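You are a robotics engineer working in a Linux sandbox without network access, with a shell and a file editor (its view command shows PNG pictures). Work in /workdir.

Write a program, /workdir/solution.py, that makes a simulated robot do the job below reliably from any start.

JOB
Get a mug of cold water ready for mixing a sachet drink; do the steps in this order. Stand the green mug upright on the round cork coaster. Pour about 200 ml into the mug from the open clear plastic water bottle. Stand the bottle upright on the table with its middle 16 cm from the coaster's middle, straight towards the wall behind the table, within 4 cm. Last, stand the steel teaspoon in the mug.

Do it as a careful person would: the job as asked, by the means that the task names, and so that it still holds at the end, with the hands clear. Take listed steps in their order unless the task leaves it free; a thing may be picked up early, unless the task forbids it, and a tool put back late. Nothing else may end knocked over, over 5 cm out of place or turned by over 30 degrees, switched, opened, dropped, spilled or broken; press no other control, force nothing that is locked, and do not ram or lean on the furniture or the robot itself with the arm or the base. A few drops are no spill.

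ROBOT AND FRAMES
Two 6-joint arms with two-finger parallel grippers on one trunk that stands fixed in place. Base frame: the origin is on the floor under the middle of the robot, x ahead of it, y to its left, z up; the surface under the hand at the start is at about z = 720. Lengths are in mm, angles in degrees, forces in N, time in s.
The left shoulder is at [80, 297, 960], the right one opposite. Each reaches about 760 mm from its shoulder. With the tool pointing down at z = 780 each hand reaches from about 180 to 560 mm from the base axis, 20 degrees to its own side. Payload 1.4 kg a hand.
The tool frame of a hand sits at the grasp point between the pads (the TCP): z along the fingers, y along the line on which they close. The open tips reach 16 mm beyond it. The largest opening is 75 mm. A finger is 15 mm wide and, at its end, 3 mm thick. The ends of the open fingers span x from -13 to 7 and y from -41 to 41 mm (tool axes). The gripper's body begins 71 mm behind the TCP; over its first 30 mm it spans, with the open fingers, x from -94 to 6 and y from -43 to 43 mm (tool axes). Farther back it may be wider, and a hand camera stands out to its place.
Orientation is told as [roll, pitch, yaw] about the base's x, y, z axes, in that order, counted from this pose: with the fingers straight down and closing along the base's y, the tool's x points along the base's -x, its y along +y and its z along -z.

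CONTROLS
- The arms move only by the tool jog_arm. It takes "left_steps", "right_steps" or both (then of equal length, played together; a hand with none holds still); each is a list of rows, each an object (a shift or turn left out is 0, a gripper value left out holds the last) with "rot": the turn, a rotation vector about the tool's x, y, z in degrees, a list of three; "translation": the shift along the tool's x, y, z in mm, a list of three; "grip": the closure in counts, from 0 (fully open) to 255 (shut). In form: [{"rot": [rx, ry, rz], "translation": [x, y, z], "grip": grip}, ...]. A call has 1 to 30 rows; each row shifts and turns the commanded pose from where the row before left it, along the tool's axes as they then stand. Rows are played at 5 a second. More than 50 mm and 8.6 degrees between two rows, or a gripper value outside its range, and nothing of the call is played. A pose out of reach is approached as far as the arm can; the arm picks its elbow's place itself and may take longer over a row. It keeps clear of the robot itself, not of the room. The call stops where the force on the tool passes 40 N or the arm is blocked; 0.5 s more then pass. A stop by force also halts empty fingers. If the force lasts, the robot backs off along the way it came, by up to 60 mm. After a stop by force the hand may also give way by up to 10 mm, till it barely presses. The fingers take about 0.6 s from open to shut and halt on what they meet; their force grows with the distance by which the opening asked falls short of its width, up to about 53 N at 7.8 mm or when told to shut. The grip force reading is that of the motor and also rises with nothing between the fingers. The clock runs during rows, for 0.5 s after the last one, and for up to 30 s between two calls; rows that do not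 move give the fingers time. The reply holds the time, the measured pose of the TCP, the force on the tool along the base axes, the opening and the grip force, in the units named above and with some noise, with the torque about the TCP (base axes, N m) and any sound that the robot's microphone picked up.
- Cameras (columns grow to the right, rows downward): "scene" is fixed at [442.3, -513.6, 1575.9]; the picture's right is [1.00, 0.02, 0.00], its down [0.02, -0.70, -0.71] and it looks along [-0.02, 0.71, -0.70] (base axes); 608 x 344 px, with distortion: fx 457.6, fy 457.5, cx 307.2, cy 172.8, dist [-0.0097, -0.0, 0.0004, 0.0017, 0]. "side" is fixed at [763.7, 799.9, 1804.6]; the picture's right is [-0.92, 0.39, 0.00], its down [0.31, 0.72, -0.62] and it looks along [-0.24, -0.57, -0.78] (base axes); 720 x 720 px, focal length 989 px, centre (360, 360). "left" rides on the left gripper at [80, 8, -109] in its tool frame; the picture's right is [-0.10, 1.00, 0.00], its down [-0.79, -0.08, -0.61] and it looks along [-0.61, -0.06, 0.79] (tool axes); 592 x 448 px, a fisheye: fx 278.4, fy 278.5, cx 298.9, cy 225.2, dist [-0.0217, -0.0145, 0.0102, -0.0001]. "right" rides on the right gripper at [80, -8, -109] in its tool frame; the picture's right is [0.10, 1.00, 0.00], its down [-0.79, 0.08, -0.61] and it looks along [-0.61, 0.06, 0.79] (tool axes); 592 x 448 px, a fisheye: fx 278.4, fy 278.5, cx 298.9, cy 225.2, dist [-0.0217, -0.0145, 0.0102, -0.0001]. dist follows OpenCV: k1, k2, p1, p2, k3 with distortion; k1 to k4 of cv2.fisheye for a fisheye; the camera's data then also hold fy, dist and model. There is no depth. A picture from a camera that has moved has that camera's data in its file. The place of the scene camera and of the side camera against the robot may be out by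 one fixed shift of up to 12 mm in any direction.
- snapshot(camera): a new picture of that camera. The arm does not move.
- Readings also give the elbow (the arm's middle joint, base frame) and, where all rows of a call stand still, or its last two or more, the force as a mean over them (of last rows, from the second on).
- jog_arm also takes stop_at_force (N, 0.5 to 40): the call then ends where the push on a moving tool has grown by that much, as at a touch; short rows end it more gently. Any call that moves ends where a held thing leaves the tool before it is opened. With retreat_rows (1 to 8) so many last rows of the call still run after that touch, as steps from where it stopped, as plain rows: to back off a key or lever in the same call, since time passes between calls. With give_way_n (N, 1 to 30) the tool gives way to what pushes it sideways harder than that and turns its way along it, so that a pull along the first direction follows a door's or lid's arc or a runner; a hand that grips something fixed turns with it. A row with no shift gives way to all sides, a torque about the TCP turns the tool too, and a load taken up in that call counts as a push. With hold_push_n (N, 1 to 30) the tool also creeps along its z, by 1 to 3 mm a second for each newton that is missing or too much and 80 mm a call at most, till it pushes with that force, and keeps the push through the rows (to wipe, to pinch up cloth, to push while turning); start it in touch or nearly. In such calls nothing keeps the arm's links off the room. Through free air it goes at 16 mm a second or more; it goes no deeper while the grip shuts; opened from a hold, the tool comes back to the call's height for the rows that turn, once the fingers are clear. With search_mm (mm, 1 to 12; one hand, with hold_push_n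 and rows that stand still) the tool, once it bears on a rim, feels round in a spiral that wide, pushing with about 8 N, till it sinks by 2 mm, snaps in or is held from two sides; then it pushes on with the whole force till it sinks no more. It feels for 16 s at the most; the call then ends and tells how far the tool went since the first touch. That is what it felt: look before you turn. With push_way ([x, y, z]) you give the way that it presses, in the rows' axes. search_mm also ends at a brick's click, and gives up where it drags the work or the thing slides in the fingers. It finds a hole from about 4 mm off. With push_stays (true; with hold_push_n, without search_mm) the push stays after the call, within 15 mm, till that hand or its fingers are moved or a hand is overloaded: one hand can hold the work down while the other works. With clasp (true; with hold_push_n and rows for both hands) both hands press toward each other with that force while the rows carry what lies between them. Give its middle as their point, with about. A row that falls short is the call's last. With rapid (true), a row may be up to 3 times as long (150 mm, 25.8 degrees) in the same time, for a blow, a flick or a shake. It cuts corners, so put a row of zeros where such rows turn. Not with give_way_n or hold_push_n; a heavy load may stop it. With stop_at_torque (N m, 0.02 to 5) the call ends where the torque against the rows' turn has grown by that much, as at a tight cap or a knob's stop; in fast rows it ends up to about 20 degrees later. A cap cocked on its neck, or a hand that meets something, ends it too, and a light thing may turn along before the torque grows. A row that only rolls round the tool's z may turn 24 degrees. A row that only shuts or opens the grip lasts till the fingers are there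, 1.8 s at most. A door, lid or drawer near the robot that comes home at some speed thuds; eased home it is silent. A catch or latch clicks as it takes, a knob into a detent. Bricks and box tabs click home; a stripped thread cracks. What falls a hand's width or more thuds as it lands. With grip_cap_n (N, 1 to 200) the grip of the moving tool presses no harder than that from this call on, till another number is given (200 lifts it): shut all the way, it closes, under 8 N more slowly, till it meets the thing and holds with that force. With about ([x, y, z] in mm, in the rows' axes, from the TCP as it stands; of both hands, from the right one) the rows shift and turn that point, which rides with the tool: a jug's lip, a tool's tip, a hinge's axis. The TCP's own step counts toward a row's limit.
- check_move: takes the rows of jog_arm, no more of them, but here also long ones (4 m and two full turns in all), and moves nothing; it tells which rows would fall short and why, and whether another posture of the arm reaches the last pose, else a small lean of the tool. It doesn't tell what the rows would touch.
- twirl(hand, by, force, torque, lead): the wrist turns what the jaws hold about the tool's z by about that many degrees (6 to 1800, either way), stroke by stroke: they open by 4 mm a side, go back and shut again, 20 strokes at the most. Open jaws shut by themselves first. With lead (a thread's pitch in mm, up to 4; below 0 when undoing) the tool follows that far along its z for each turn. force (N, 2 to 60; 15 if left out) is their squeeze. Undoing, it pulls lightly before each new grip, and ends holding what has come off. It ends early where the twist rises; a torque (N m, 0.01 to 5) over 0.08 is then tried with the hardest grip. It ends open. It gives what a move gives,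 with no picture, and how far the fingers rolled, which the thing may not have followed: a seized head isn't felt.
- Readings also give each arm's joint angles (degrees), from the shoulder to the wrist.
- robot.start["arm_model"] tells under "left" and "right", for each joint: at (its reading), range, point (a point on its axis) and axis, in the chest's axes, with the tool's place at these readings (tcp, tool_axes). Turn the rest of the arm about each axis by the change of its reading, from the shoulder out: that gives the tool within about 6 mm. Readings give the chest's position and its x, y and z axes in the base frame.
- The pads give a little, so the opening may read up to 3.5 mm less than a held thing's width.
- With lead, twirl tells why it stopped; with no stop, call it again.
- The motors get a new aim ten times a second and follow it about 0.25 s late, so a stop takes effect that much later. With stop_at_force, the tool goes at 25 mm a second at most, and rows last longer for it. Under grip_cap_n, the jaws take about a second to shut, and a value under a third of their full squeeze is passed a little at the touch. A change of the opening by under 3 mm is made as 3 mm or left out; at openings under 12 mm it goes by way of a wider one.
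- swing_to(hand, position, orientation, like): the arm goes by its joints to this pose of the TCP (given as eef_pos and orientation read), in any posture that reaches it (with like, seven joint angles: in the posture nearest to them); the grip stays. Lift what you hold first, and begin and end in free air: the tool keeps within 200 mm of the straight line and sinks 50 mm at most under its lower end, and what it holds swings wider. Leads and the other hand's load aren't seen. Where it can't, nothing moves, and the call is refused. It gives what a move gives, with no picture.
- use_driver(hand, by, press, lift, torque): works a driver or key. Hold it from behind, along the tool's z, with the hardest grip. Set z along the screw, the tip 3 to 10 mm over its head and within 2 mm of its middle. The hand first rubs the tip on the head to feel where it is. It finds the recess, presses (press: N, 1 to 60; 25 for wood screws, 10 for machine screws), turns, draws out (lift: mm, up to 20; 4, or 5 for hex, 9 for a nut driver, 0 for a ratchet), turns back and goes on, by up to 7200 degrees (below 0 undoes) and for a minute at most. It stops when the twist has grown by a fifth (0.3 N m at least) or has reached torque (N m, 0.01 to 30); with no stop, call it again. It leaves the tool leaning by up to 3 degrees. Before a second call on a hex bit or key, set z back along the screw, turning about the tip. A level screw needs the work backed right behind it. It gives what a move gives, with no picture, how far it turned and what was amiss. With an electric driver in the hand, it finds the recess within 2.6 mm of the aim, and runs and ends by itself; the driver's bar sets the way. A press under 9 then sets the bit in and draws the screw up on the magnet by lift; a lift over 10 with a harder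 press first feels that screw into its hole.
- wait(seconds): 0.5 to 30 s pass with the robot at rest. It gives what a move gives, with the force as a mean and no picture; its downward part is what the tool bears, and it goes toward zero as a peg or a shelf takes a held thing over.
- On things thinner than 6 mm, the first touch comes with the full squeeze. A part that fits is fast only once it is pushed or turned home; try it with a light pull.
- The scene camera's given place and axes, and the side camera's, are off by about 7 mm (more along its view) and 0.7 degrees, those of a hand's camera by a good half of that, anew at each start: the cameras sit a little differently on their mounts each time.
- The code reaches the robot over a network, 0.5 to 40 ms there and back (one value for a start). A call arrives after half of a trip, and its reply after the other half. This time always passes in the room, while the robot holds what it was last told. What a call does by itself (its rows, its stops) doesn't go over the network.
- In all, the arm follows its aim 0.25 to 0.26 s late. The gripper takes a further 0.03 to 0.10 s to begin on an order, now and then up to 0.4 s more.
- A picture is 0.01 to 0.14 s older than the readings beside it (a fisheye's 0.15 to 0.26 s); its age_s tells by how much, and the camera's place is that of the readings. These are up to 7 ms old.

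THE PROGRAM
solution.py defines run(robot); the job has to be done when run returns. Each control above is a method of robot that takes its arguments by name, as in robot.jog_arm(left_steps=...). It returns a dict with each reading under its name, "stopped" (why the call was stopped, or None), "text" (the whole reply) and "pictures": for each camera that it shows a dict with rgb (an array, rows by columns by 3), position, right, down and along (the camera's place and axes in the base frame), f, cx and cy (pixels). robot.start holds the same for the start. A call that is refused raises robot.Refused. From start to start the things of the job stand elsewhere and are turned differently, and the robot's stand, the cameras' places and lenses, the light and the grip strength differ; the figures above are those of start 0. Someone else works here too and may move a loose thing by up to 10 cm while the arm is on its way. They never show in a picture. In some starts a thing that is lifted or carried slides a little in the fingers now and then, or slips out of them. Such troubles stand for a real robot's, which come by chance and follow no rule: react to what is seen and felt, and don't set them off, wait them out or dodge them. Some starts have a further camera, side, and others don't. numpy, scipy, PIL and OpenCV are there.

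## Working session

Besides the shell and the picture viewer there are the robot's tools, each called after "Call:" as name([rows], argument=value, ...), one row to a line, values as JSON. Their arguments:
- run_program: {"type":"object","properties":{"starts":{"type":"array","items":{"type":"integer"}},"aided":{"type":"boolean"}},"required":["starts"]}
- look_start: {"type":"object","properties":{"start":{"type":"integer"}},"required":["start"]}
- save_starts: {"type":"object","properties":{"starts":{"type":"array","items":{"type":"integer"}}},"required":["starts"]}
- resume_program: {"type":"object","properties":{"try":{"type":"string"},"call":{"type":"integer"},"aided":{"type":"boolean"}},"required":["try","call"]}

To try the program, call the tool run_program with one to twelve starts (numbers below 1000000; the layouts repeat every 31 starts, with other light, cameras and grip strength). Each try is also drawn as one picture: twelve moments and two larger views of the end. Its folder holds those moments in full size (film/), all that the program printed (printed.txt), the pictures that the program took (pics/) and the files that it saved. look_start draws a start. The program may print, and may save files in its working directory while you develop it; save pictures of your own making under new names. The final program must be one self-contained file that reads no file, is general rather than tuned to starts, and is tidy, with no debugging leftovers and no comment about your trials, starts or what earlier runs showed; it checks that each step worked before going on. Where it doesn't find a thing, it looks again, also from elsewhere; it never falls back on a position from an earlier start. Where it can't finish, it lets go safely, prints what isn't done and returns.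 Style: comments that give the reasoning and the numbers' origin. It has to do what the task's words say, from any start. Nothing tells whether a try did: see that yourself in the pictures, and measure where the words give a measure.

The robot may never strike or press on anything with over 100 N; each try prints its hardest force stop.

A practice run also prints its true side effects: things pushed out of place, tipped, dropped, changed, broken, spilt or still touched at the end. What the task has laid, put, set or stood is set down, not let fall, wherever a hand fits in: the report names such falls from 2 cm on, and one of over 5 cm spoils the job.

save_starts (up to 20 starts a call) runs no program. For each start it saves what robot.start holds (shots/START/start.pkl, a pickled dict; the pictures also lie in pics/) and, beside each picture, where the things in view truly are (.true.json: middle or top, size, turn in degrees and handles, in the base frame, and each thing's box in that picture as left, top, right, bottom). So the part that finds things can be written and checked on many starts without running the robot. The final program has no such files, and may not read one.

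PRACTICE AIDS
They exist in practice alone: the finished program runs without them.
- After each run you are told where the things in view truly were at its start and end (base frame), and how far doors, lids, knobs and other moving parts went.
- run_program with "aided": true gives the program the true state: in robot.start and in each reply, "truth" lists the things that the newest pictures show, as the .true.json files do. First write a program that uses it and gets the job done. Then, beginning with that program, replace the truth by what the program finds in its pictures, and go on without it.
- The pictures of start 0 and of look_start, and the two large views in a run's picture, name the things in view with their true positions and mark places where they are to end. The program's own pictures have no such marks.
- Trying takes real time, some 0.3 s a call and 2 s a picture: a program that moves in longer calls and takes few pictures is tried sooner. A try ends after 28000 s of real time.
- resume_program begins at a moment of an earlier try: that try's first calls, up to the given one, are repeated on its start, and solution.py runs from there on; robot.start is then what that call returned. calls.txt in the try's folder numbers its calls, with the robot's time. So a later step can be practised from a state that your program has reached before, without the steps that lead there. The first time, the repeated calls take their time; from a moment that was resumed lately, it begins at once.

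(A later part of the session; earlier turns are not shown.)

View /workdir/dev/o.png

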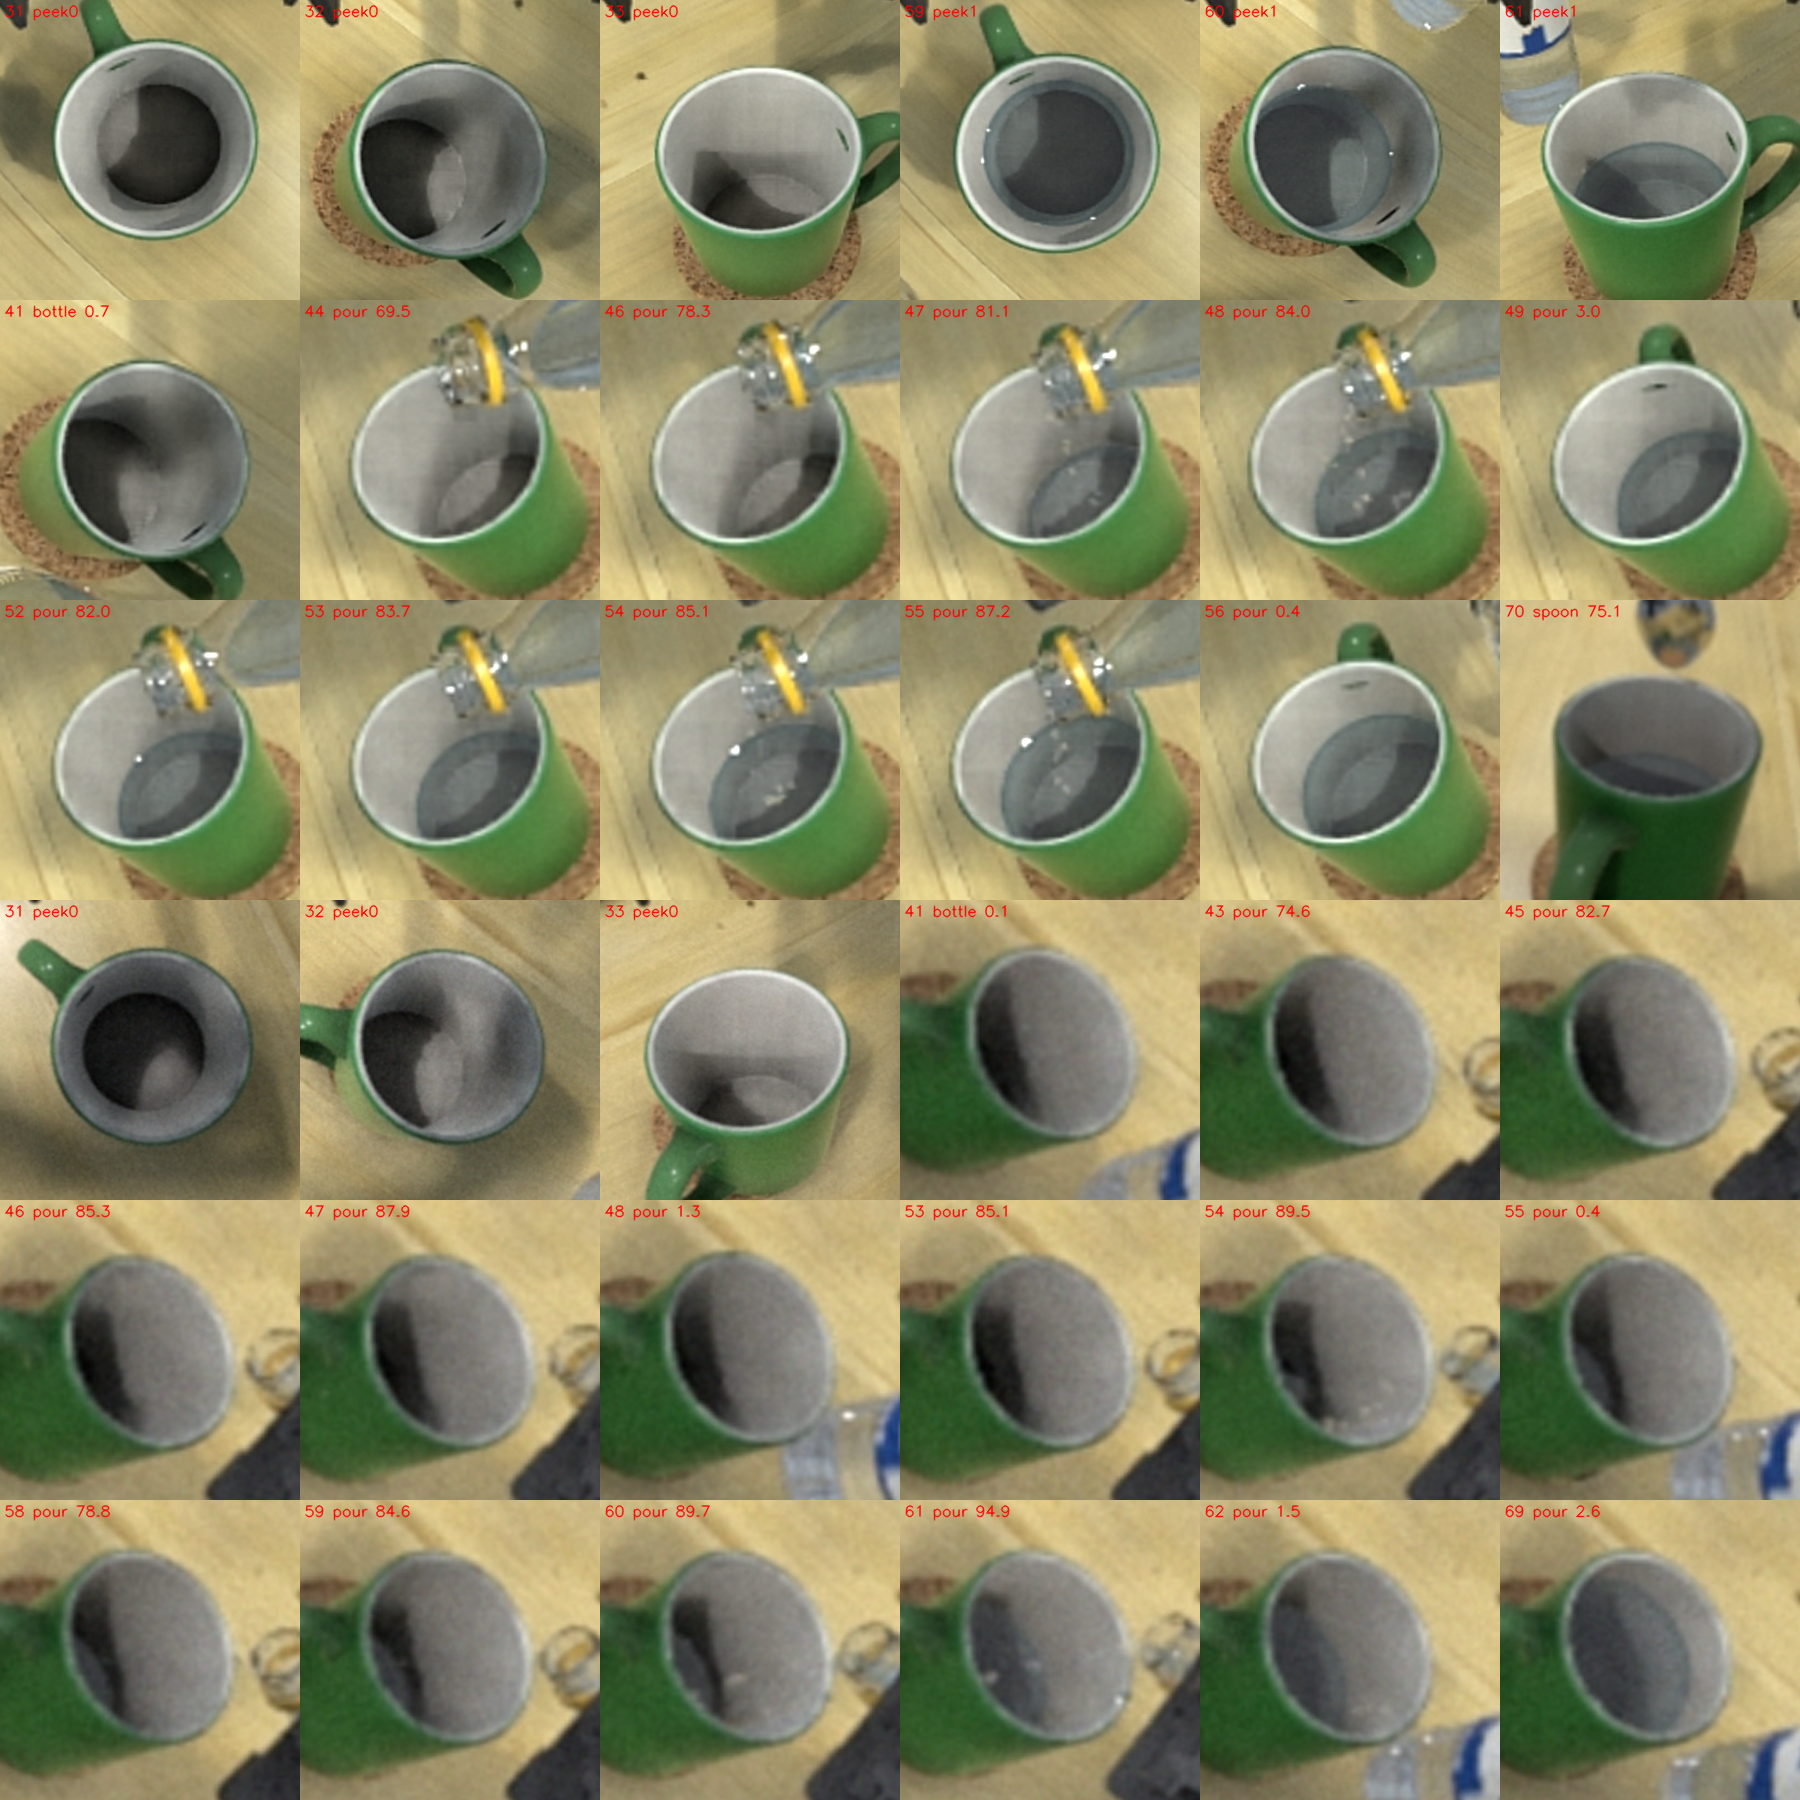

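```bash
cd /workdir/dev; ls; wc -l parts/*; cat parts/00_head* parts/10_kin* parts/20_cam*
```

```text
ba.py
ba1.pkl
ba10.pkl
ba2.py
ba3.pkl
ba3.py
ba4.pkl
ba4.py
build.py
common.py
design.py
design2.py
f1.py
f2.py
f3.py
fitm.py
hooks.py
kin.py
lab.py
m_left.png
m_scene.png
m_side.png
mk.sh
mk_calib.py
o.png
o2.png
parts
parts_v1
r1.py
s1.py
v1.py
v10.py
v11.py
v12.py
v13.py
v14.py
v15.py
v2.py
v3.py
v4.py
v5.py
v6.py
v7.py
v8.py
v9.py
x1.py
x2.py
x3.py
x4.py
   92 parts/00_head.py
   60 parts/10_kin.py
   88 parts/20_cam.py
  169 parts/30_arm.py
  142 parts/40_calib.py
  184 parts/50_see.py
  106 parts/60_plan.py
  209 parts/70_hand.py
  204 parts/80_job.py
 1254 total
"""Get a mug of cold water ready for a sachet drink.

Lengths are in mm, angles in degrees, volumes in ml. A pose is a 4 x 4 matrix in the
base frame; most helpers also take whole arrays of poses.
"""
import functools
import itertools

import cv2
import numpy as np
from scipy import ndimage
from scipy.spatial.distance import cdist
from scipy.spatial.transform import Rotation

TABLE_Z = 720.0


class Trouble(Exception):
    """A step cannot be done, or did not work."""


# --------------------------------------------------------------------------- poses

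def shift(x=0.0, y=0.0, z=0.0):
    xyz = np.stack(np.broadcast_arrays(x, y, z), -1)
    pose = np.tile(np.eye(4), xyz.shape[:-1] + (1, 1))
    pose[..., :3, 3] = xyz
    return pose


def turn(axis, degrees):
    angle = np.radians(degrees)
    i, j = {"x": (1, 2), "y": (2, 0), "z": (0, 1)}[axis]
    pose = np.tile(np.eye(4), np.shape(angle) + (1, 1))
    pose[..., i, i] = pose[..., j, j] = np.cos(angle)
    pose[..., j, i] = np.sin(angle)
    pose[..., i, j] = -np.sin(angle)
    return pose


def make_pose(position, rotation):
    pose = shift(*position)
    pose[:3, :3] = rotation.as_matrix()
    return pose


def apply(pose, points):
    """The points (n x 3) as one pose, or each of many, carries them."""
    return np.asarray(points, float) @ np.swapaxes(pose[..., :3, :3], -1, -2) + pose[..., None, :3, 3]


def turn_vector(pose):
    return Rotation.from_matrix(pose[..., :3, :3]).as_rotvec(degrees=True)


def straight(start, end, count=None):
    """Poses on the straight way from start (left out) to end; without a count, 10 mm or 3 degrees apart."""
    way = end[:3, 3] - start[:3, 3]
    spin = turn_vector(inv(start) @ end)
    count = count or int(max(norm(way) / 10, norm(spin) / 3)) + 1
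    share = np.arange(1, count + 1)[:, None] / count
    poses = shift(*(start[:3, 3] + share * way).T)
    poses[:, :3, :3] = start[:3, :3] @ Rotation.from_rotvec(share * spin, degrees=True).as_matrix()
    return poses


def norm(vectors):
    return np.linalg.norm(vectors, axis=-1)


def unit(vectors):
    return vectors / norm(vectors)[..., None]


def bearing(vector):
    return np.degrees(np.arctan2(vector[..., 1], vector[..., 0]))


def heading(degrees):
    angle = np.radians(degrees)
    return np.stack([np.cos(angle), np.sin(angle), 0 * angle], -1)


def grid(*ranges):
    """Every combination of the ranges, as one flat array for each."""
    return [axis.ravel().astype(float) for axis in np.meshgrid(*ranges, indexing="ij")]


inv = np.linalg.inv
UP = np.array([0.0, 0.0, 1.0])
DOWN = turn("y", 180)  # the tool at roll, pitch and yaw 0


# ---------------------------------------------------------------------- kinematics
# The lengths and limits are those of robot.start["arm_model"]. The right arm mirrors
# the left, so `side` (+1 left, -1 right) is all that tells them apart.

JOINTS = [0, 1, 3, 4, 5, 6]  # the third of the seven readings is not a real joint
LIMITS = np.array([[-148, 173], [-88, 118], [2, 175], [-88, 88], [2, 178], [-118, 118]], float)
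UPPER_ARM, FOREARM, WRIST_DROP = 264.0, (245.0, 60.0), 74.0
WRIST_TO_TCP = (44.0, 0.0, 166.3)
ELBOW_STRAIGHT = np.degrees(np.arctan2(FOREARM[1], FOREARM[0]))  # joint 3 at full stretch


def chain(side, q):
    """The frames of the six joints, then the tool's."""
    q = np.moveaxis(np.asarray(q, float), -1, 0)
    links = [shift(60, 300 * side, 960) @ turn("z", -side * q[0]),
             shift(x=20) @ turn("y", q[1]),
             shift(z=UPPER_ARM) @ turn("y", q[2] - 90),
             shift(FOREARM[0], 0, FOREARM[1]) @ turn("y", q[3] - 90),
             shift(z=-WRIST_DROP) @ turn("x", side * (q[4] - 90)),
             turn("z", side * q[5]),
             DOWN @ shift(*WRIST_TO_TCP)]
    return list(itertools.accumulate(links, np.matmul))


def forward(side, q):
    return chain(side, q)[-1]


def inverse(side, pose):
    """The joint angles for a tool pose, elbow up; NaN where it is out of reach."""
    wrist = (pose @ inv(shift(*WRIST_TO_TCP)))[..., :3, 3] - [60, 300 * side, 960]
    swivel = bearing(wrist)
    rest = turn("z", -swivel) @ pose @ DOWN  # = turn y, then x, then z
    pitch = np.arctan2(rest[..., 0, 2], rest[..., 2, 2])
    yaw = -np.degrees(np.arcsin(rest[..., 1, 2].clip(-1, 1)))
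    roll = np.degrees(np.arctan2(rest[..., 1, 0], rest[..., 1, 1]))
    out = norm(wrist[..., :2]) - 20 + WRIST_DROP * np.sin(pitch)
    up = wrist[..., 2] + WRIST_DROP * np.cos(pitch)
    a, b, c = UPPER_ARM, np.hypot(*FOREARM), np.hypot(out, up)
    with np.errstate(invalid="ignore"):
        elbow = 180 + ELBOW_STRAIGHT - np.degrees(np.arccos((a * a + b * b - c * c) / (2 * a * b)))
        shoulder = np.degrees(np.arctan2(out, up) - np.arccos((a * a + c * c - b * b) / (2 * a * c)))
    return np.stack([-side * swivel, shoulder, elbow, np.degrees(pitch) + 180 - shoulder - elbow,
                     90 + side * yaw, side * roll], -1)


def torques(side, q, masses):
    """What the masses, each (kg, index of its frame, place in that frame), put on each joint (N m)."""
    frames = chain(side, q)
    axes = [-side * frames[0][..., :3, 2]] + [frame[..., :3, 1] for frame in frames[1:4]]
    axes += [side * frames[4][..., :3, 0], side * frames[5][..., :3, 2]]
    total = np.zeros(np.shape(q))
    for mass, link, place in masses:
        centre = apply(frames[link], [place])[..., 0, :]
        for j in range(min(link, 5) + 1):
            moment = np.cross(centre - frames[j][..., :3, 3], [0, 0, -9.81e-3 * mass])
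            total[..., j] += (moment * axes[j]).sum(-1)
    return total


# ------------------------------------------------------------------------- cameras

LENS_RADIUS = 285  # pixels; the fisheye's picture fades out beyond

# A colour is told by log(R/G) and log(B/G), less those of the table's wood, which cancels
# a camera's cast. These are the factors of the two and a constant.
COLOURS = {"green": (-3.3, 0.0, -0.5), "cork": (5.0, 0.0, 0.0), "grey": (0.0, 4.0, -0.2),
           "yellow": (0.5, -1.0, 0.5), "blue": (-1.0, 1.0, -0.5)}


class View:
    """A picture of a hand's fisheye camera, and the posture that it was taken in."""

    def __init__(self, arm, picture):
        self.arm = arm
        self.joints, self.width, self.held = arm.bent_joints(), arm.width, arm.held
        self.rgb = picture["rgb"]
        self.focal = np.array([picture["f"], picture["fy"]])
        self.centre = np.array([picture["cx"], picture["cy"]])
        self.dist = np.r_[np.asarray(picture["dist"])[::-1], 1.0]
        self.stains = {}
        self.place()

    def place(self):
        """Sets the poses of the tool and the camera by the arm's calibration."""
        self.tool = self.arm.forward(self.joints + self.arm.offsets)
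        self.pose = self.tool @ self.arm.mount
        self.eye = self.pose[:3, 3]

    def pixels(self, points):
        local = (np.asarray(points, float) - self.eye) @ self.pose[:3, :3]
        across = norm(local[..., :2]) + 1e-9
        angle = np.arctan2(across, local[..., 2])
        scale = angle * np.polyval(self.dist, angle ** 2) / across
        return local[..., :2] * scale[..., None] * self.focal + self.centre

    def own_rays(self, pixels):
        """The directions of the pixels in the camera's axes."""
        flat = (np.asarray(pixels, float) - self.centre) / self.focal
        angle = radius = norm(flat) + 1e-9
        for _ in range(5):
            angle = radius / np.polyval(self.dist, angle ** 2)
        return np.concatenate([flat * (np.sin(angle) / radius)[..., None], np.cos(angle)[..., None]], -1)

    def on_level(self, pixels, z):
        """Where the pixels' rays come down to height z."""
        rays = self.own_rays(pixels) @ self.pose[:3, :3].T
        return self.eye + rays * ((z - self.eye[2]) / np.minimum(rays[..., 2:], -1e-3))

    def sample(self, image, points):
        """A float image's values where the points (rows by columns by 3) lie in the picture; NaN outside it."""
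        return cv2.remap(image, self.pixels(points).astype(np.float32), None, cv2.INTER_LINEAR,
                         borderValue=[np.nan] * 4)

    def logs(self):
        return np.log(cv2.GaussianBlur(self.rgb.astype(np.float32), (0, 0), 0.6) + 4)

    def tints(self):
        """log(R/G) and log(B/G) of each pixel, which shadows and brightness leave alone."""
        return self.logs[..., ::2] - self.logs[..., 1:2]

    def blind(self):
        """NaN for the pixels outside the lens's circle or taken up by the hand, 0 for the others."""
        hand = np.zeros(self.rgb.shape[:2], np.uint8)
        fingers = finger_points(self.width)
        palm = np.column_stack(grid([-94, 7], np.linspace(-64, 64, 5), [-68, -120]))
        for part in (fingers[fingers[:, 1] > 0], fingers[fingers[:, 1] < 0], palm):
            cv2.fillConvexPoly(hand, cv2.convexHull(self.pixels(apply(self.tool, part)).astype(np.int32)), 1)
        rows, columns = np.indices(hand.shape)
        outside = np.hypot(columns - self.centre[0], rows - self.centre[1]) > LENS_RADIUS
        return np.where(outside | ndimage.binary_dilation(hand, iterations=4), np.nan, 0).astype(np.float32)

    def stain(self, name, spread=0):
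        """How strongly each pixel, or one within `spread` pixels of it, shows a stain, from 0 to 1."""
        if (name, spread) not in self.stains:
            if name == "ink":  # much less red than its surroundings
                value = 2.5 * (cv2.GaussianBlur(self.logs[..., 0], (0, 0), 5) - self.logs[..., 0])
            elif name == "outline":  # any change from pixel to pixel
                value = 5 * np.hypot(*np.gradient(self.logs, axis=(0, 1))).mean(2)
            else:
                value = (self.tints - self.arm.wood) @ COLOURS[name][:2] + COLOURS[name][2]
            disc = cv2.getStructuringElement(cv2.MORPH_ELLIPSE, (2 * spread + 1,) * 2)
            self.stains[name, spread] = cv2.dilate(value.clip(0, 1).astype(np.float32), disc) + self.blind
        return self.stains[name, spread]
```

```bash
cd /workdir/dev; cat parts/30_arm* parts/40_calib*
```

```text
# ---------------------------------------------------------------------------- arms
# Three things part a commanded posture from the true one:
#   friction and load keep the motors short of their aim (seen in the readings);
#   links and gears bend under weight and have play (the same at every start);
#   each joint's zero is off by some degrees (found anew by `calibrate`).
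# The constants were fitted to camera poses recovered from pictures in many postures.

LINK_MASSES = [(1.5, 1, (0, 0, 132)), (1.0, 2, (122, 0, 30)), (0.45, 3, (0, 0, -37)),
               (0.35, 4, (0, 0, -20)), (0.6, 5, (0, 0, -80))]
BENDING = np.array([0.0, 0.05, 0.05, 0.38, 1.1, 0.0])          # degrees per N m of the arm's weight
LOAD_BENDING = np.array([0.0, 0.05, 0.05, 0.4, 0.6, 0.6])      # degrees per N m of a load
PLAY = np.array([0.10, 0.03, 0.03, 0.03, 0.03, 0.04])          # degrees, against the last motion
FRICTION = np.array([0.14, 0.55, 0.45, 0.30, 0.25, 0.26])      # degrees that a motor trails by
SOFTNESS = np.array([0.72, 0.72, 0.72, 5.7, 5.7, 5.7])         # degrees that a motor yields per N m
OPENING = 75.0


class Arm:
    """One arm, steered in true poses."""

    def __init__(self, robot, name):
        self.robot, self.name = robot, name
        self.side = 1 if name == "left" else -1
        self.reply = robot.start
        self.offsets = np.zeros(6)
        self.base = np.eye(4)      # how the arm truly sits on the trunk
        self.motion = np.zeros(6)  # the way each joint last went, -1 to 1
        self.trim = np.zeros(6)    # what the aim still needed beyond the model
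        self.held = None           # the thing in the fingers
        self.in_hand = np.eye(4)   # its pose in the tool's frame
        self.borne = 0.0           # the share of its weight that the arm bears
        self.intended = []         # postures that the other arm has to leave room for
        self.aim = self.read_pose()
        picture = robot.start["pictures"][name]
        axes = Rotation.from_matrix(np.column_stack([picture[key] for key in ("right", "down", "along")]))
        self.mount = inv(self.aim) @ make_pose(picture["position"], axes)

    def read(self, key):
        return np.asarray(self.reply[f"{self.name}_{key}"], float)

    def read_pose(self):
        angles = Rotation.from_euler("xyz", self.read("orientation"), degrees=True)
        return make_pose(self.read("eef_pos"), angles) @ DOWN

    @property
    def load(self):
        if self.held is None:
            return []
        return [(self.borne * self.held.mass, 6, apply(self.in_hand, [self.held.middle])[0])]

    def held_balls(self):
        return () if self.held is None else self.held.balls_at(self.in_hand)

    def bending(self, q):
        return (BENDING * torques(self.side, q, LINK_MASSES)
                + LOAD_BENDING * torques(self.side, q, self.load))

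    def bent_joints(self):
        q = self.read("joint angles")[JOINTS]
        return q + self.bending(q) - PLAY * self.motion

    def forward(self, q):
        return self.base @ forward(self.side, q)

    def inverse(self, pose):
        return inverse(self.side, inv(self.base) @ pose)

    @property
    def joints(self):
        return self.bent_joints() + self.offsets

    @property
    def pose(self):
        return self.forward(self.joints)

    @property
    def width(self):
        return float(self.read("grip_width"))

    def call(self, rows, **options):
        self.reply = self.robot.jog_arm(**{f"{self.name}_steps": rows}, **options)
        return self.reply["stopped"]

    def follow(self, path, speed=150.0, **options):
        """Goes through closely spaced postures at about `speed` mm/s; tells why it stopped, if it did."""
        path = np.vstack([self.joints, path])
        poses = self.forward(path)
        # A degree counts as 5 mm, which keeps turning as far inside a row's limit as shifting.
        steps = np.maximum(norm(np.diff(poses[:, :3, 3], axis=0)),
                           5 * norm(turn_vector(inv(poses[:-1]) @ poses[1:])))
        along = np.r_[0, np.cumsum(steps + 1e-6)]
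        count = int(along[-1] / (speed / 5) * 1.25) + 1
        marks = np.linspace(0, 1, count + 1)
        marks -= 0.25 * np.sin(2 * np.pi * marks) / (2 * np.pi)  # eases in and out
        postures = np.column_stack([np.interp(marks * along[-1], along, q) for q in path.T])
        for first in range(1, count + 1, 30):
            rows = [self.row_to(postures[i], postures[i] - postures[i - 1])
                    for i in range(first, min(first + 30, count + 1))]
            stopped = self.call(rows, **options)
            if stopped:
                self.aim, self.trim = self.read_pose(), np.zeros(6)
                return stopped
        return None

    def row_to(self, q, change):
        """The row that brings the true joints to q, with all that is known of the arm allowed for."""
        self.motion = (self.motion + change / 0.15).clip(-1, 1)
        aim = forward(self.side, q - self.offsets - self.bending(q) + self.trim
                      + (FRICTION + PLAY) * self.motion - SOFTNESS * torques(self.side, q, self.load))
        step = inv(self.aim) @ aim
        self.aim = aim
        return {"translation": step[:3, 3].tolist(), "rot": turn_vector(step).tolist()}

    def settle(self, q, within=1.5):
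        """Nudges the aim until the readings put the tool within so many mm of posture q."""
        goal = self.forward(q)
        for _ in range(5):
            miss = inv(goal) @ self.pose
            if max(norm(miss[:3, 3]), 3 * norm(turn_vector(miss))) < within:
                return
            error = q - self.joints
            self.trim = (self.trim + (0.7 * error).clip(-2, 2)).clip(-5, 5)
            self.call([self.row_to(q, 0 * error)])

    def bear(self, share, q):
        """Takes over or hands back the held thing's weight, with the aim kept on posture q."""
        rows = []
        for self.borne in np.linspace(self.borne, share, 4)[1:]:
            self.trim = 0.5 * self.trim
            rows.append(self.row_to(q, 0 * q))
        self.call(rows)

    def weigh(self):
        """The held mass (kg) by how far the motors yield, in the mean of a rise and a fall, so friction cancels."""
        q, yields = self.joints, 0
        slope = SOFTNESS * torques(self.side, q, self.load) / self.held.mass
        for goal in (q - 3 * np.sign(slope), q):
            self.move(self.swing(goal), 60)
            yields += (self.read("joint angles")[JOINTS] - inverse(self.side, self.aim)) / 2
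        print("weigh", (yields / (slope + 1e-6))[1:4])
        weights = slope / FRICTION ** 2
        return yields @ weights / (slope @ weights)

    def move(self, path, speed=150.0, within=None):
        """Follows a path through free air."""
        stopped = self.follow(path, speed)
        if stopped:
            raise Trouble(f"the {self.name} arm was stopped: {stopped}")
        if within:
            self.settle(path[-1], within)

    def line(self, *poses):
        """The postures of straight ways from here through the poses."""
        corners = [self.pose, *poses]
        return self.inverse(np.concatenate([straight(a, b) for a, b in zip(corners, corners[1:])]))

    def swing(self, q):
        """The postures from here to q with all joints turning evenly."""
        return np.linspace(self.joints, q, int(abs(q - self.joints).max() / 2) + 2)[1:]

    def grip(self, width, force=200):
        self.call([{"grip": int(round(255 * (1 - width / OPENING)))}], grip_cap_n=force)

    def look(self):
        # A fisheye's picture is up to 0.26 s old, so the arm first comes to rest.
        self.reply = self.robot.wait(seconds=0.5)
        return View(self, self.robot.snapshot(camera=self.name)["pictures"][self.name])


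# --------------------------------------------------------------------- calibration
# The survey postures turn every joint widely (which is what tells the joints' zeros
# apart), show the whole work area many times over, and keep the fingers 8 cm above a
# standing bottle. PARK is out of the other arm's way.

PARK = np.array([-30, -20, 100, 70, 90, 0], float)
SURVEY = np.array([[-36, 0, 93, 69, 72, -44], [-29, 10, 61, 77, 74, -59], [-33, 30, 60, 73, 47, -75],
                   [-7, 34, 21, 79, 54, -72], [48, 13, 103, 8, 113, -52], [10, -10, 130, 7, 63, -106],
                   [75, 3, 65, 79, 122, -50], [49, 17, 76, 78, 119, 77], [24, -26, 137, 20, 123, 107],
                   [-23, -2, 98, 74, 65, 6], PARK], float)
AT_WORK = np.array([20, 40, 75, 65, 90, 0], float)  # the hand pointing down, just over the table
FINGERTIPS = np.array([[5.5, -39.3, 16.0], [5.5, 39.3, 16.0]])  # their corners nearest the camera


def find_hand(views):
    """What all of an arm's pictures share: the mask of the clear field, and the fingertips' pixels."""
    # The dark hand stays put while the bright room moves behind it.
    bright = np.percentile([view.rgb.max(2) for view in views], 65, axis=0).astype(np.float32)
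    tips, limits = [], []
    for u, v in views[0].pixels(apply(views[0].tool, FINGERTIPS)).astype(int):
        window = cv2.resize(bright[v - 35:v + 45, u - 35:u + 35], None, fx=4, fy=4, interpolation=cv2.INTER_CUBIC)
        limits.append((np.percentile(window, 3) + np.median(window)) / 2)
        parts, _ = ndimage.label(window < limits[-1])
        rows, columns = np.nonzero(parts == np.bincount(parts[-1], minlength=2)[1:].argmax() + 1)
        tips.append([u - 35.4 + columns[rows < rows.min() + 6].mean() / 4, v - 35.5 + rows.min() / 4])
    dark = ndimage.binary_opening(bright < 1.1 * max(limits), iterations=1)
    parts, _ = ndimage.label(dark)
    hand = ndimage.binary_fill_holes(parts == np.bincount(parts[-40:, 250:350].ravel(), minlength=2)[1:].argmax() + 1)
    rows, columns = np.indices(bright.shape)
    lens = np.hypot(columns - views[0].centre[0], rows - views[0].centre[1]) < LENS_RADIUS
    return lens & ~ndimage.binary_dilation(hand, iterations=4), np.array(tips)


def match_views(views):
    """Spots seen in two views: both views' indices and both rays, in the cameras' axes."""
    sift = cv2.SIFT_create(contrastThreshold=0.008, enable_precise_upscale=True)  # wood grain is faint
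    spots = []
    for view in views:
        keys, looks = sift.detectAndCompute(cv2.cvtColor(view.rgb, cv2.COLOR_RGB2GRAY),
                                            view.arm.field.astype(np.uint8))
        spots.append((view.own_rays([key.pt for key in keys]), np.sqrt(looks / looks.sum(1, keepdims=True))))
    found = []
    for i, j in itertools.combinations(range(len(views)), 2):
        distance = np.sqrt((2 - 2 * spots[i][1] @ spots[j][1].T).clip(0))
        partner = distance.argmin(1)
        best, second = np.partition(distance, 1, axis=1)[:, :2].T
        sure = (distance.argmin(0)[partner] == np.arange(len(partner))) & (best < 0.75 * second)
        a, b = spots[i][0][sure], spots[j][0][partner[sure]]
        if len(a) < 12:
            continue
        _, agree = cv2.findEssentialMat(a[:, :2] / a[:, 2:], b[:, :2] / b[:, 2:], np.eye(3),
                                        cv2.USAC_ACCURATE, 0.999, 0.004)
        if agree is not None and agree.sum() >= 12:
            keep = np.flatnonzero(agree)[:120]  # no one pair shall outvote the others
            found.append((np.full(len(keep), i), np.full(len(keep), j), a[keep], b[keep]))
    if len(found) < len(views):
        raise Trouble("the survey pictures have too little in common to calibrate the arms")
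    return [np.concatenate(column) for column in zip(*found)]


def calibrate(arms, views):
    """Finds the joints' zeros, the arms' seats and the cameras' mounts that make all views agree.

    The two rays of a matched spot must meet, most of them on the table top, and the
    fingertips must appear where they are.
    """
    groups = [[i for i, view in enumerate(views) if view.arm is arm] for arm in arms]
    tip_rays = []
    for arm, group in zip(arms, groups):
        arm.field, tips = find_hand([views[i] for i in group])
        tip_rays.append(views[group[0]].own_rays(tips))
    first, second, first_rays, second_rays = match_views(views)
    joints = np.array([view.joints for view in views])
    given_mounts = [arm.mount for arm in arms]
    count = len(first)

    def parts(k, x):
        """An arm's 17 unknowns as its joints' zeros, its camera's mount and its seat."""
        shoulder = shift(60, 300 * arms[k].side, 960)
        return (x[:6], shift(*x[6:9]) @ given_mounts[k] @ make_pose((0, 0, 0), Rotation.from_rotvec(x[9:12], degrees=True)),
                shift(*x[12:15]) @ shoulder @ turn("x", x[15]) @ turn("y", x[16]) @ inv(shoulder))

    def errors(x):
        """How far the rays miss each other, the table top and the fingertips (pixels); the hands' drift (mm)."""
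        poses, tips, drifts = np.zeros((len(views), 4, 4)), [], []
        for k, (arm, own) in enumerate(zip(arms, x.reshape(2, -1))):
            offsets, mount, base = parts(k, own)
            poses[groups[k]] = base @ forward(arm.side, joints[groups[k]] + offsets) @ mount
            tips.append((unit(apply(inv(mount), FINGERTIPS)) - tip_rays[k])[:, :2].ravel())
            drifts.append((base @ forward(arm.side, AT_WORK + offsets) - forward(arm.side, AT_WORK))[:3, 3])
        a = np.einsum("nij,nj->ni", poses[first, :3, :3], first_rays)
        b = np.einsum("nij,nj->ni", poses[second, :3, :3], second_rays)
        span = poses[first, :3, 3] - poses[second, :3, 3]
        apart = (np.cross(a, b) * span).sum(1) / np.hypot(norm(np.cross(a, span)), norm(np.cross(b, span)))
        a_down, b_down = np.maximum(-a[:, 2], 0.05), np.maximum(-b[:, 2], 0.05)
        a_far, b_far = (poses[first, 2, 3] - TABLE_Z) / a_down, (poses[second, 2, 3] - TABLE_Z) / b_down
        gap = (span + a * a_far[:, None] - b * b_far[:, None])[:, :2]
        off_table = (gap * unit(span[:, :2])).sum(1) / np.hypot(a_far / a_down, b_far / b_down)
        return np.concatenate([views[0].focal[0] * np.concatenate([apart, off_table, *tips]), *drifts])

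    # How far each unknown may be expected to be out. The pictures cannot tell where the
    # whole scene lies; that comes from the hands being within about 7 mm of their readings.
    spread = np.tile([0.5, 0.5, 0.8, 4, 3, 3, 5, 5, 5, 0.3, 0.3, 0.3, 30, 30, 30, 0.5, 0.5], 2)
    x = np.zeros(len(spread))
    # The tolerance shrinks, so that false matches and spots off the table drop out.
    for step, tolerance in enumerate([40, 20, 10, 5, 3, 2, 3, 2, 1.5, 1, 1, 0.7, 0.7, 0.7]):
        error = errors(x)
        slopes = np.column_stack([(errors(x + 1e-4 * d) - error) / 1e-4 for d in np.eye(len(x))])
        weights = 0.2 / (1 + (error / tolerance) ** 2) ** 2
        weights[count:2 * count] *= step >= 6
        weights[-14:-6] = 6 / (1 + (error[-14:-6] / max(tolerance, 4)) ** 2)
        weights[-6:] = 7 ** -2.0
        x -= np.linalg.solve((slopes.T * weights) @ slopes + np.diag(spread ** -2.0),
                             slopes.T @ (weights * error) + x / spread ** 2)
    left_over = np.median(abs(errors(x)[:count]))
    print(f"calibrated on {count} matches, {left_over:.2f} px left over")
    if left_over > 1.0:
        raise Trouble("the survey pictures do not agree with the arms' model")
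    for k, (arm, own) in enumerate(zip(arms, x.reshape(2, -1))):
        arm.offsets, arm.mount, arm.base = parts(k, own)
    for view in views:
        view.place()


def survey(arms):
    """Lifts both arms clear, photographs the table from all survey postures, and calibrates."""
    for arm in arms:
        # Straight up first, in case the hand starts low; tipping it keeps joint 4 in range.
        pose = arm.pose
        if pose[2, 3] < 1000:
            raised = shift(*pose[:2, 3], 1030) @ turn("y", -15) @ DOWN
            arm.move(arm.line(raised))
        arm.move(arm.swing(PARK))
    views = []
    for arm in arms:
        for posture in SURVEY:
            arm.move(arm.swing(posture))
            views.append(arm.look())
    calibrate(arms, views)
    return views
```

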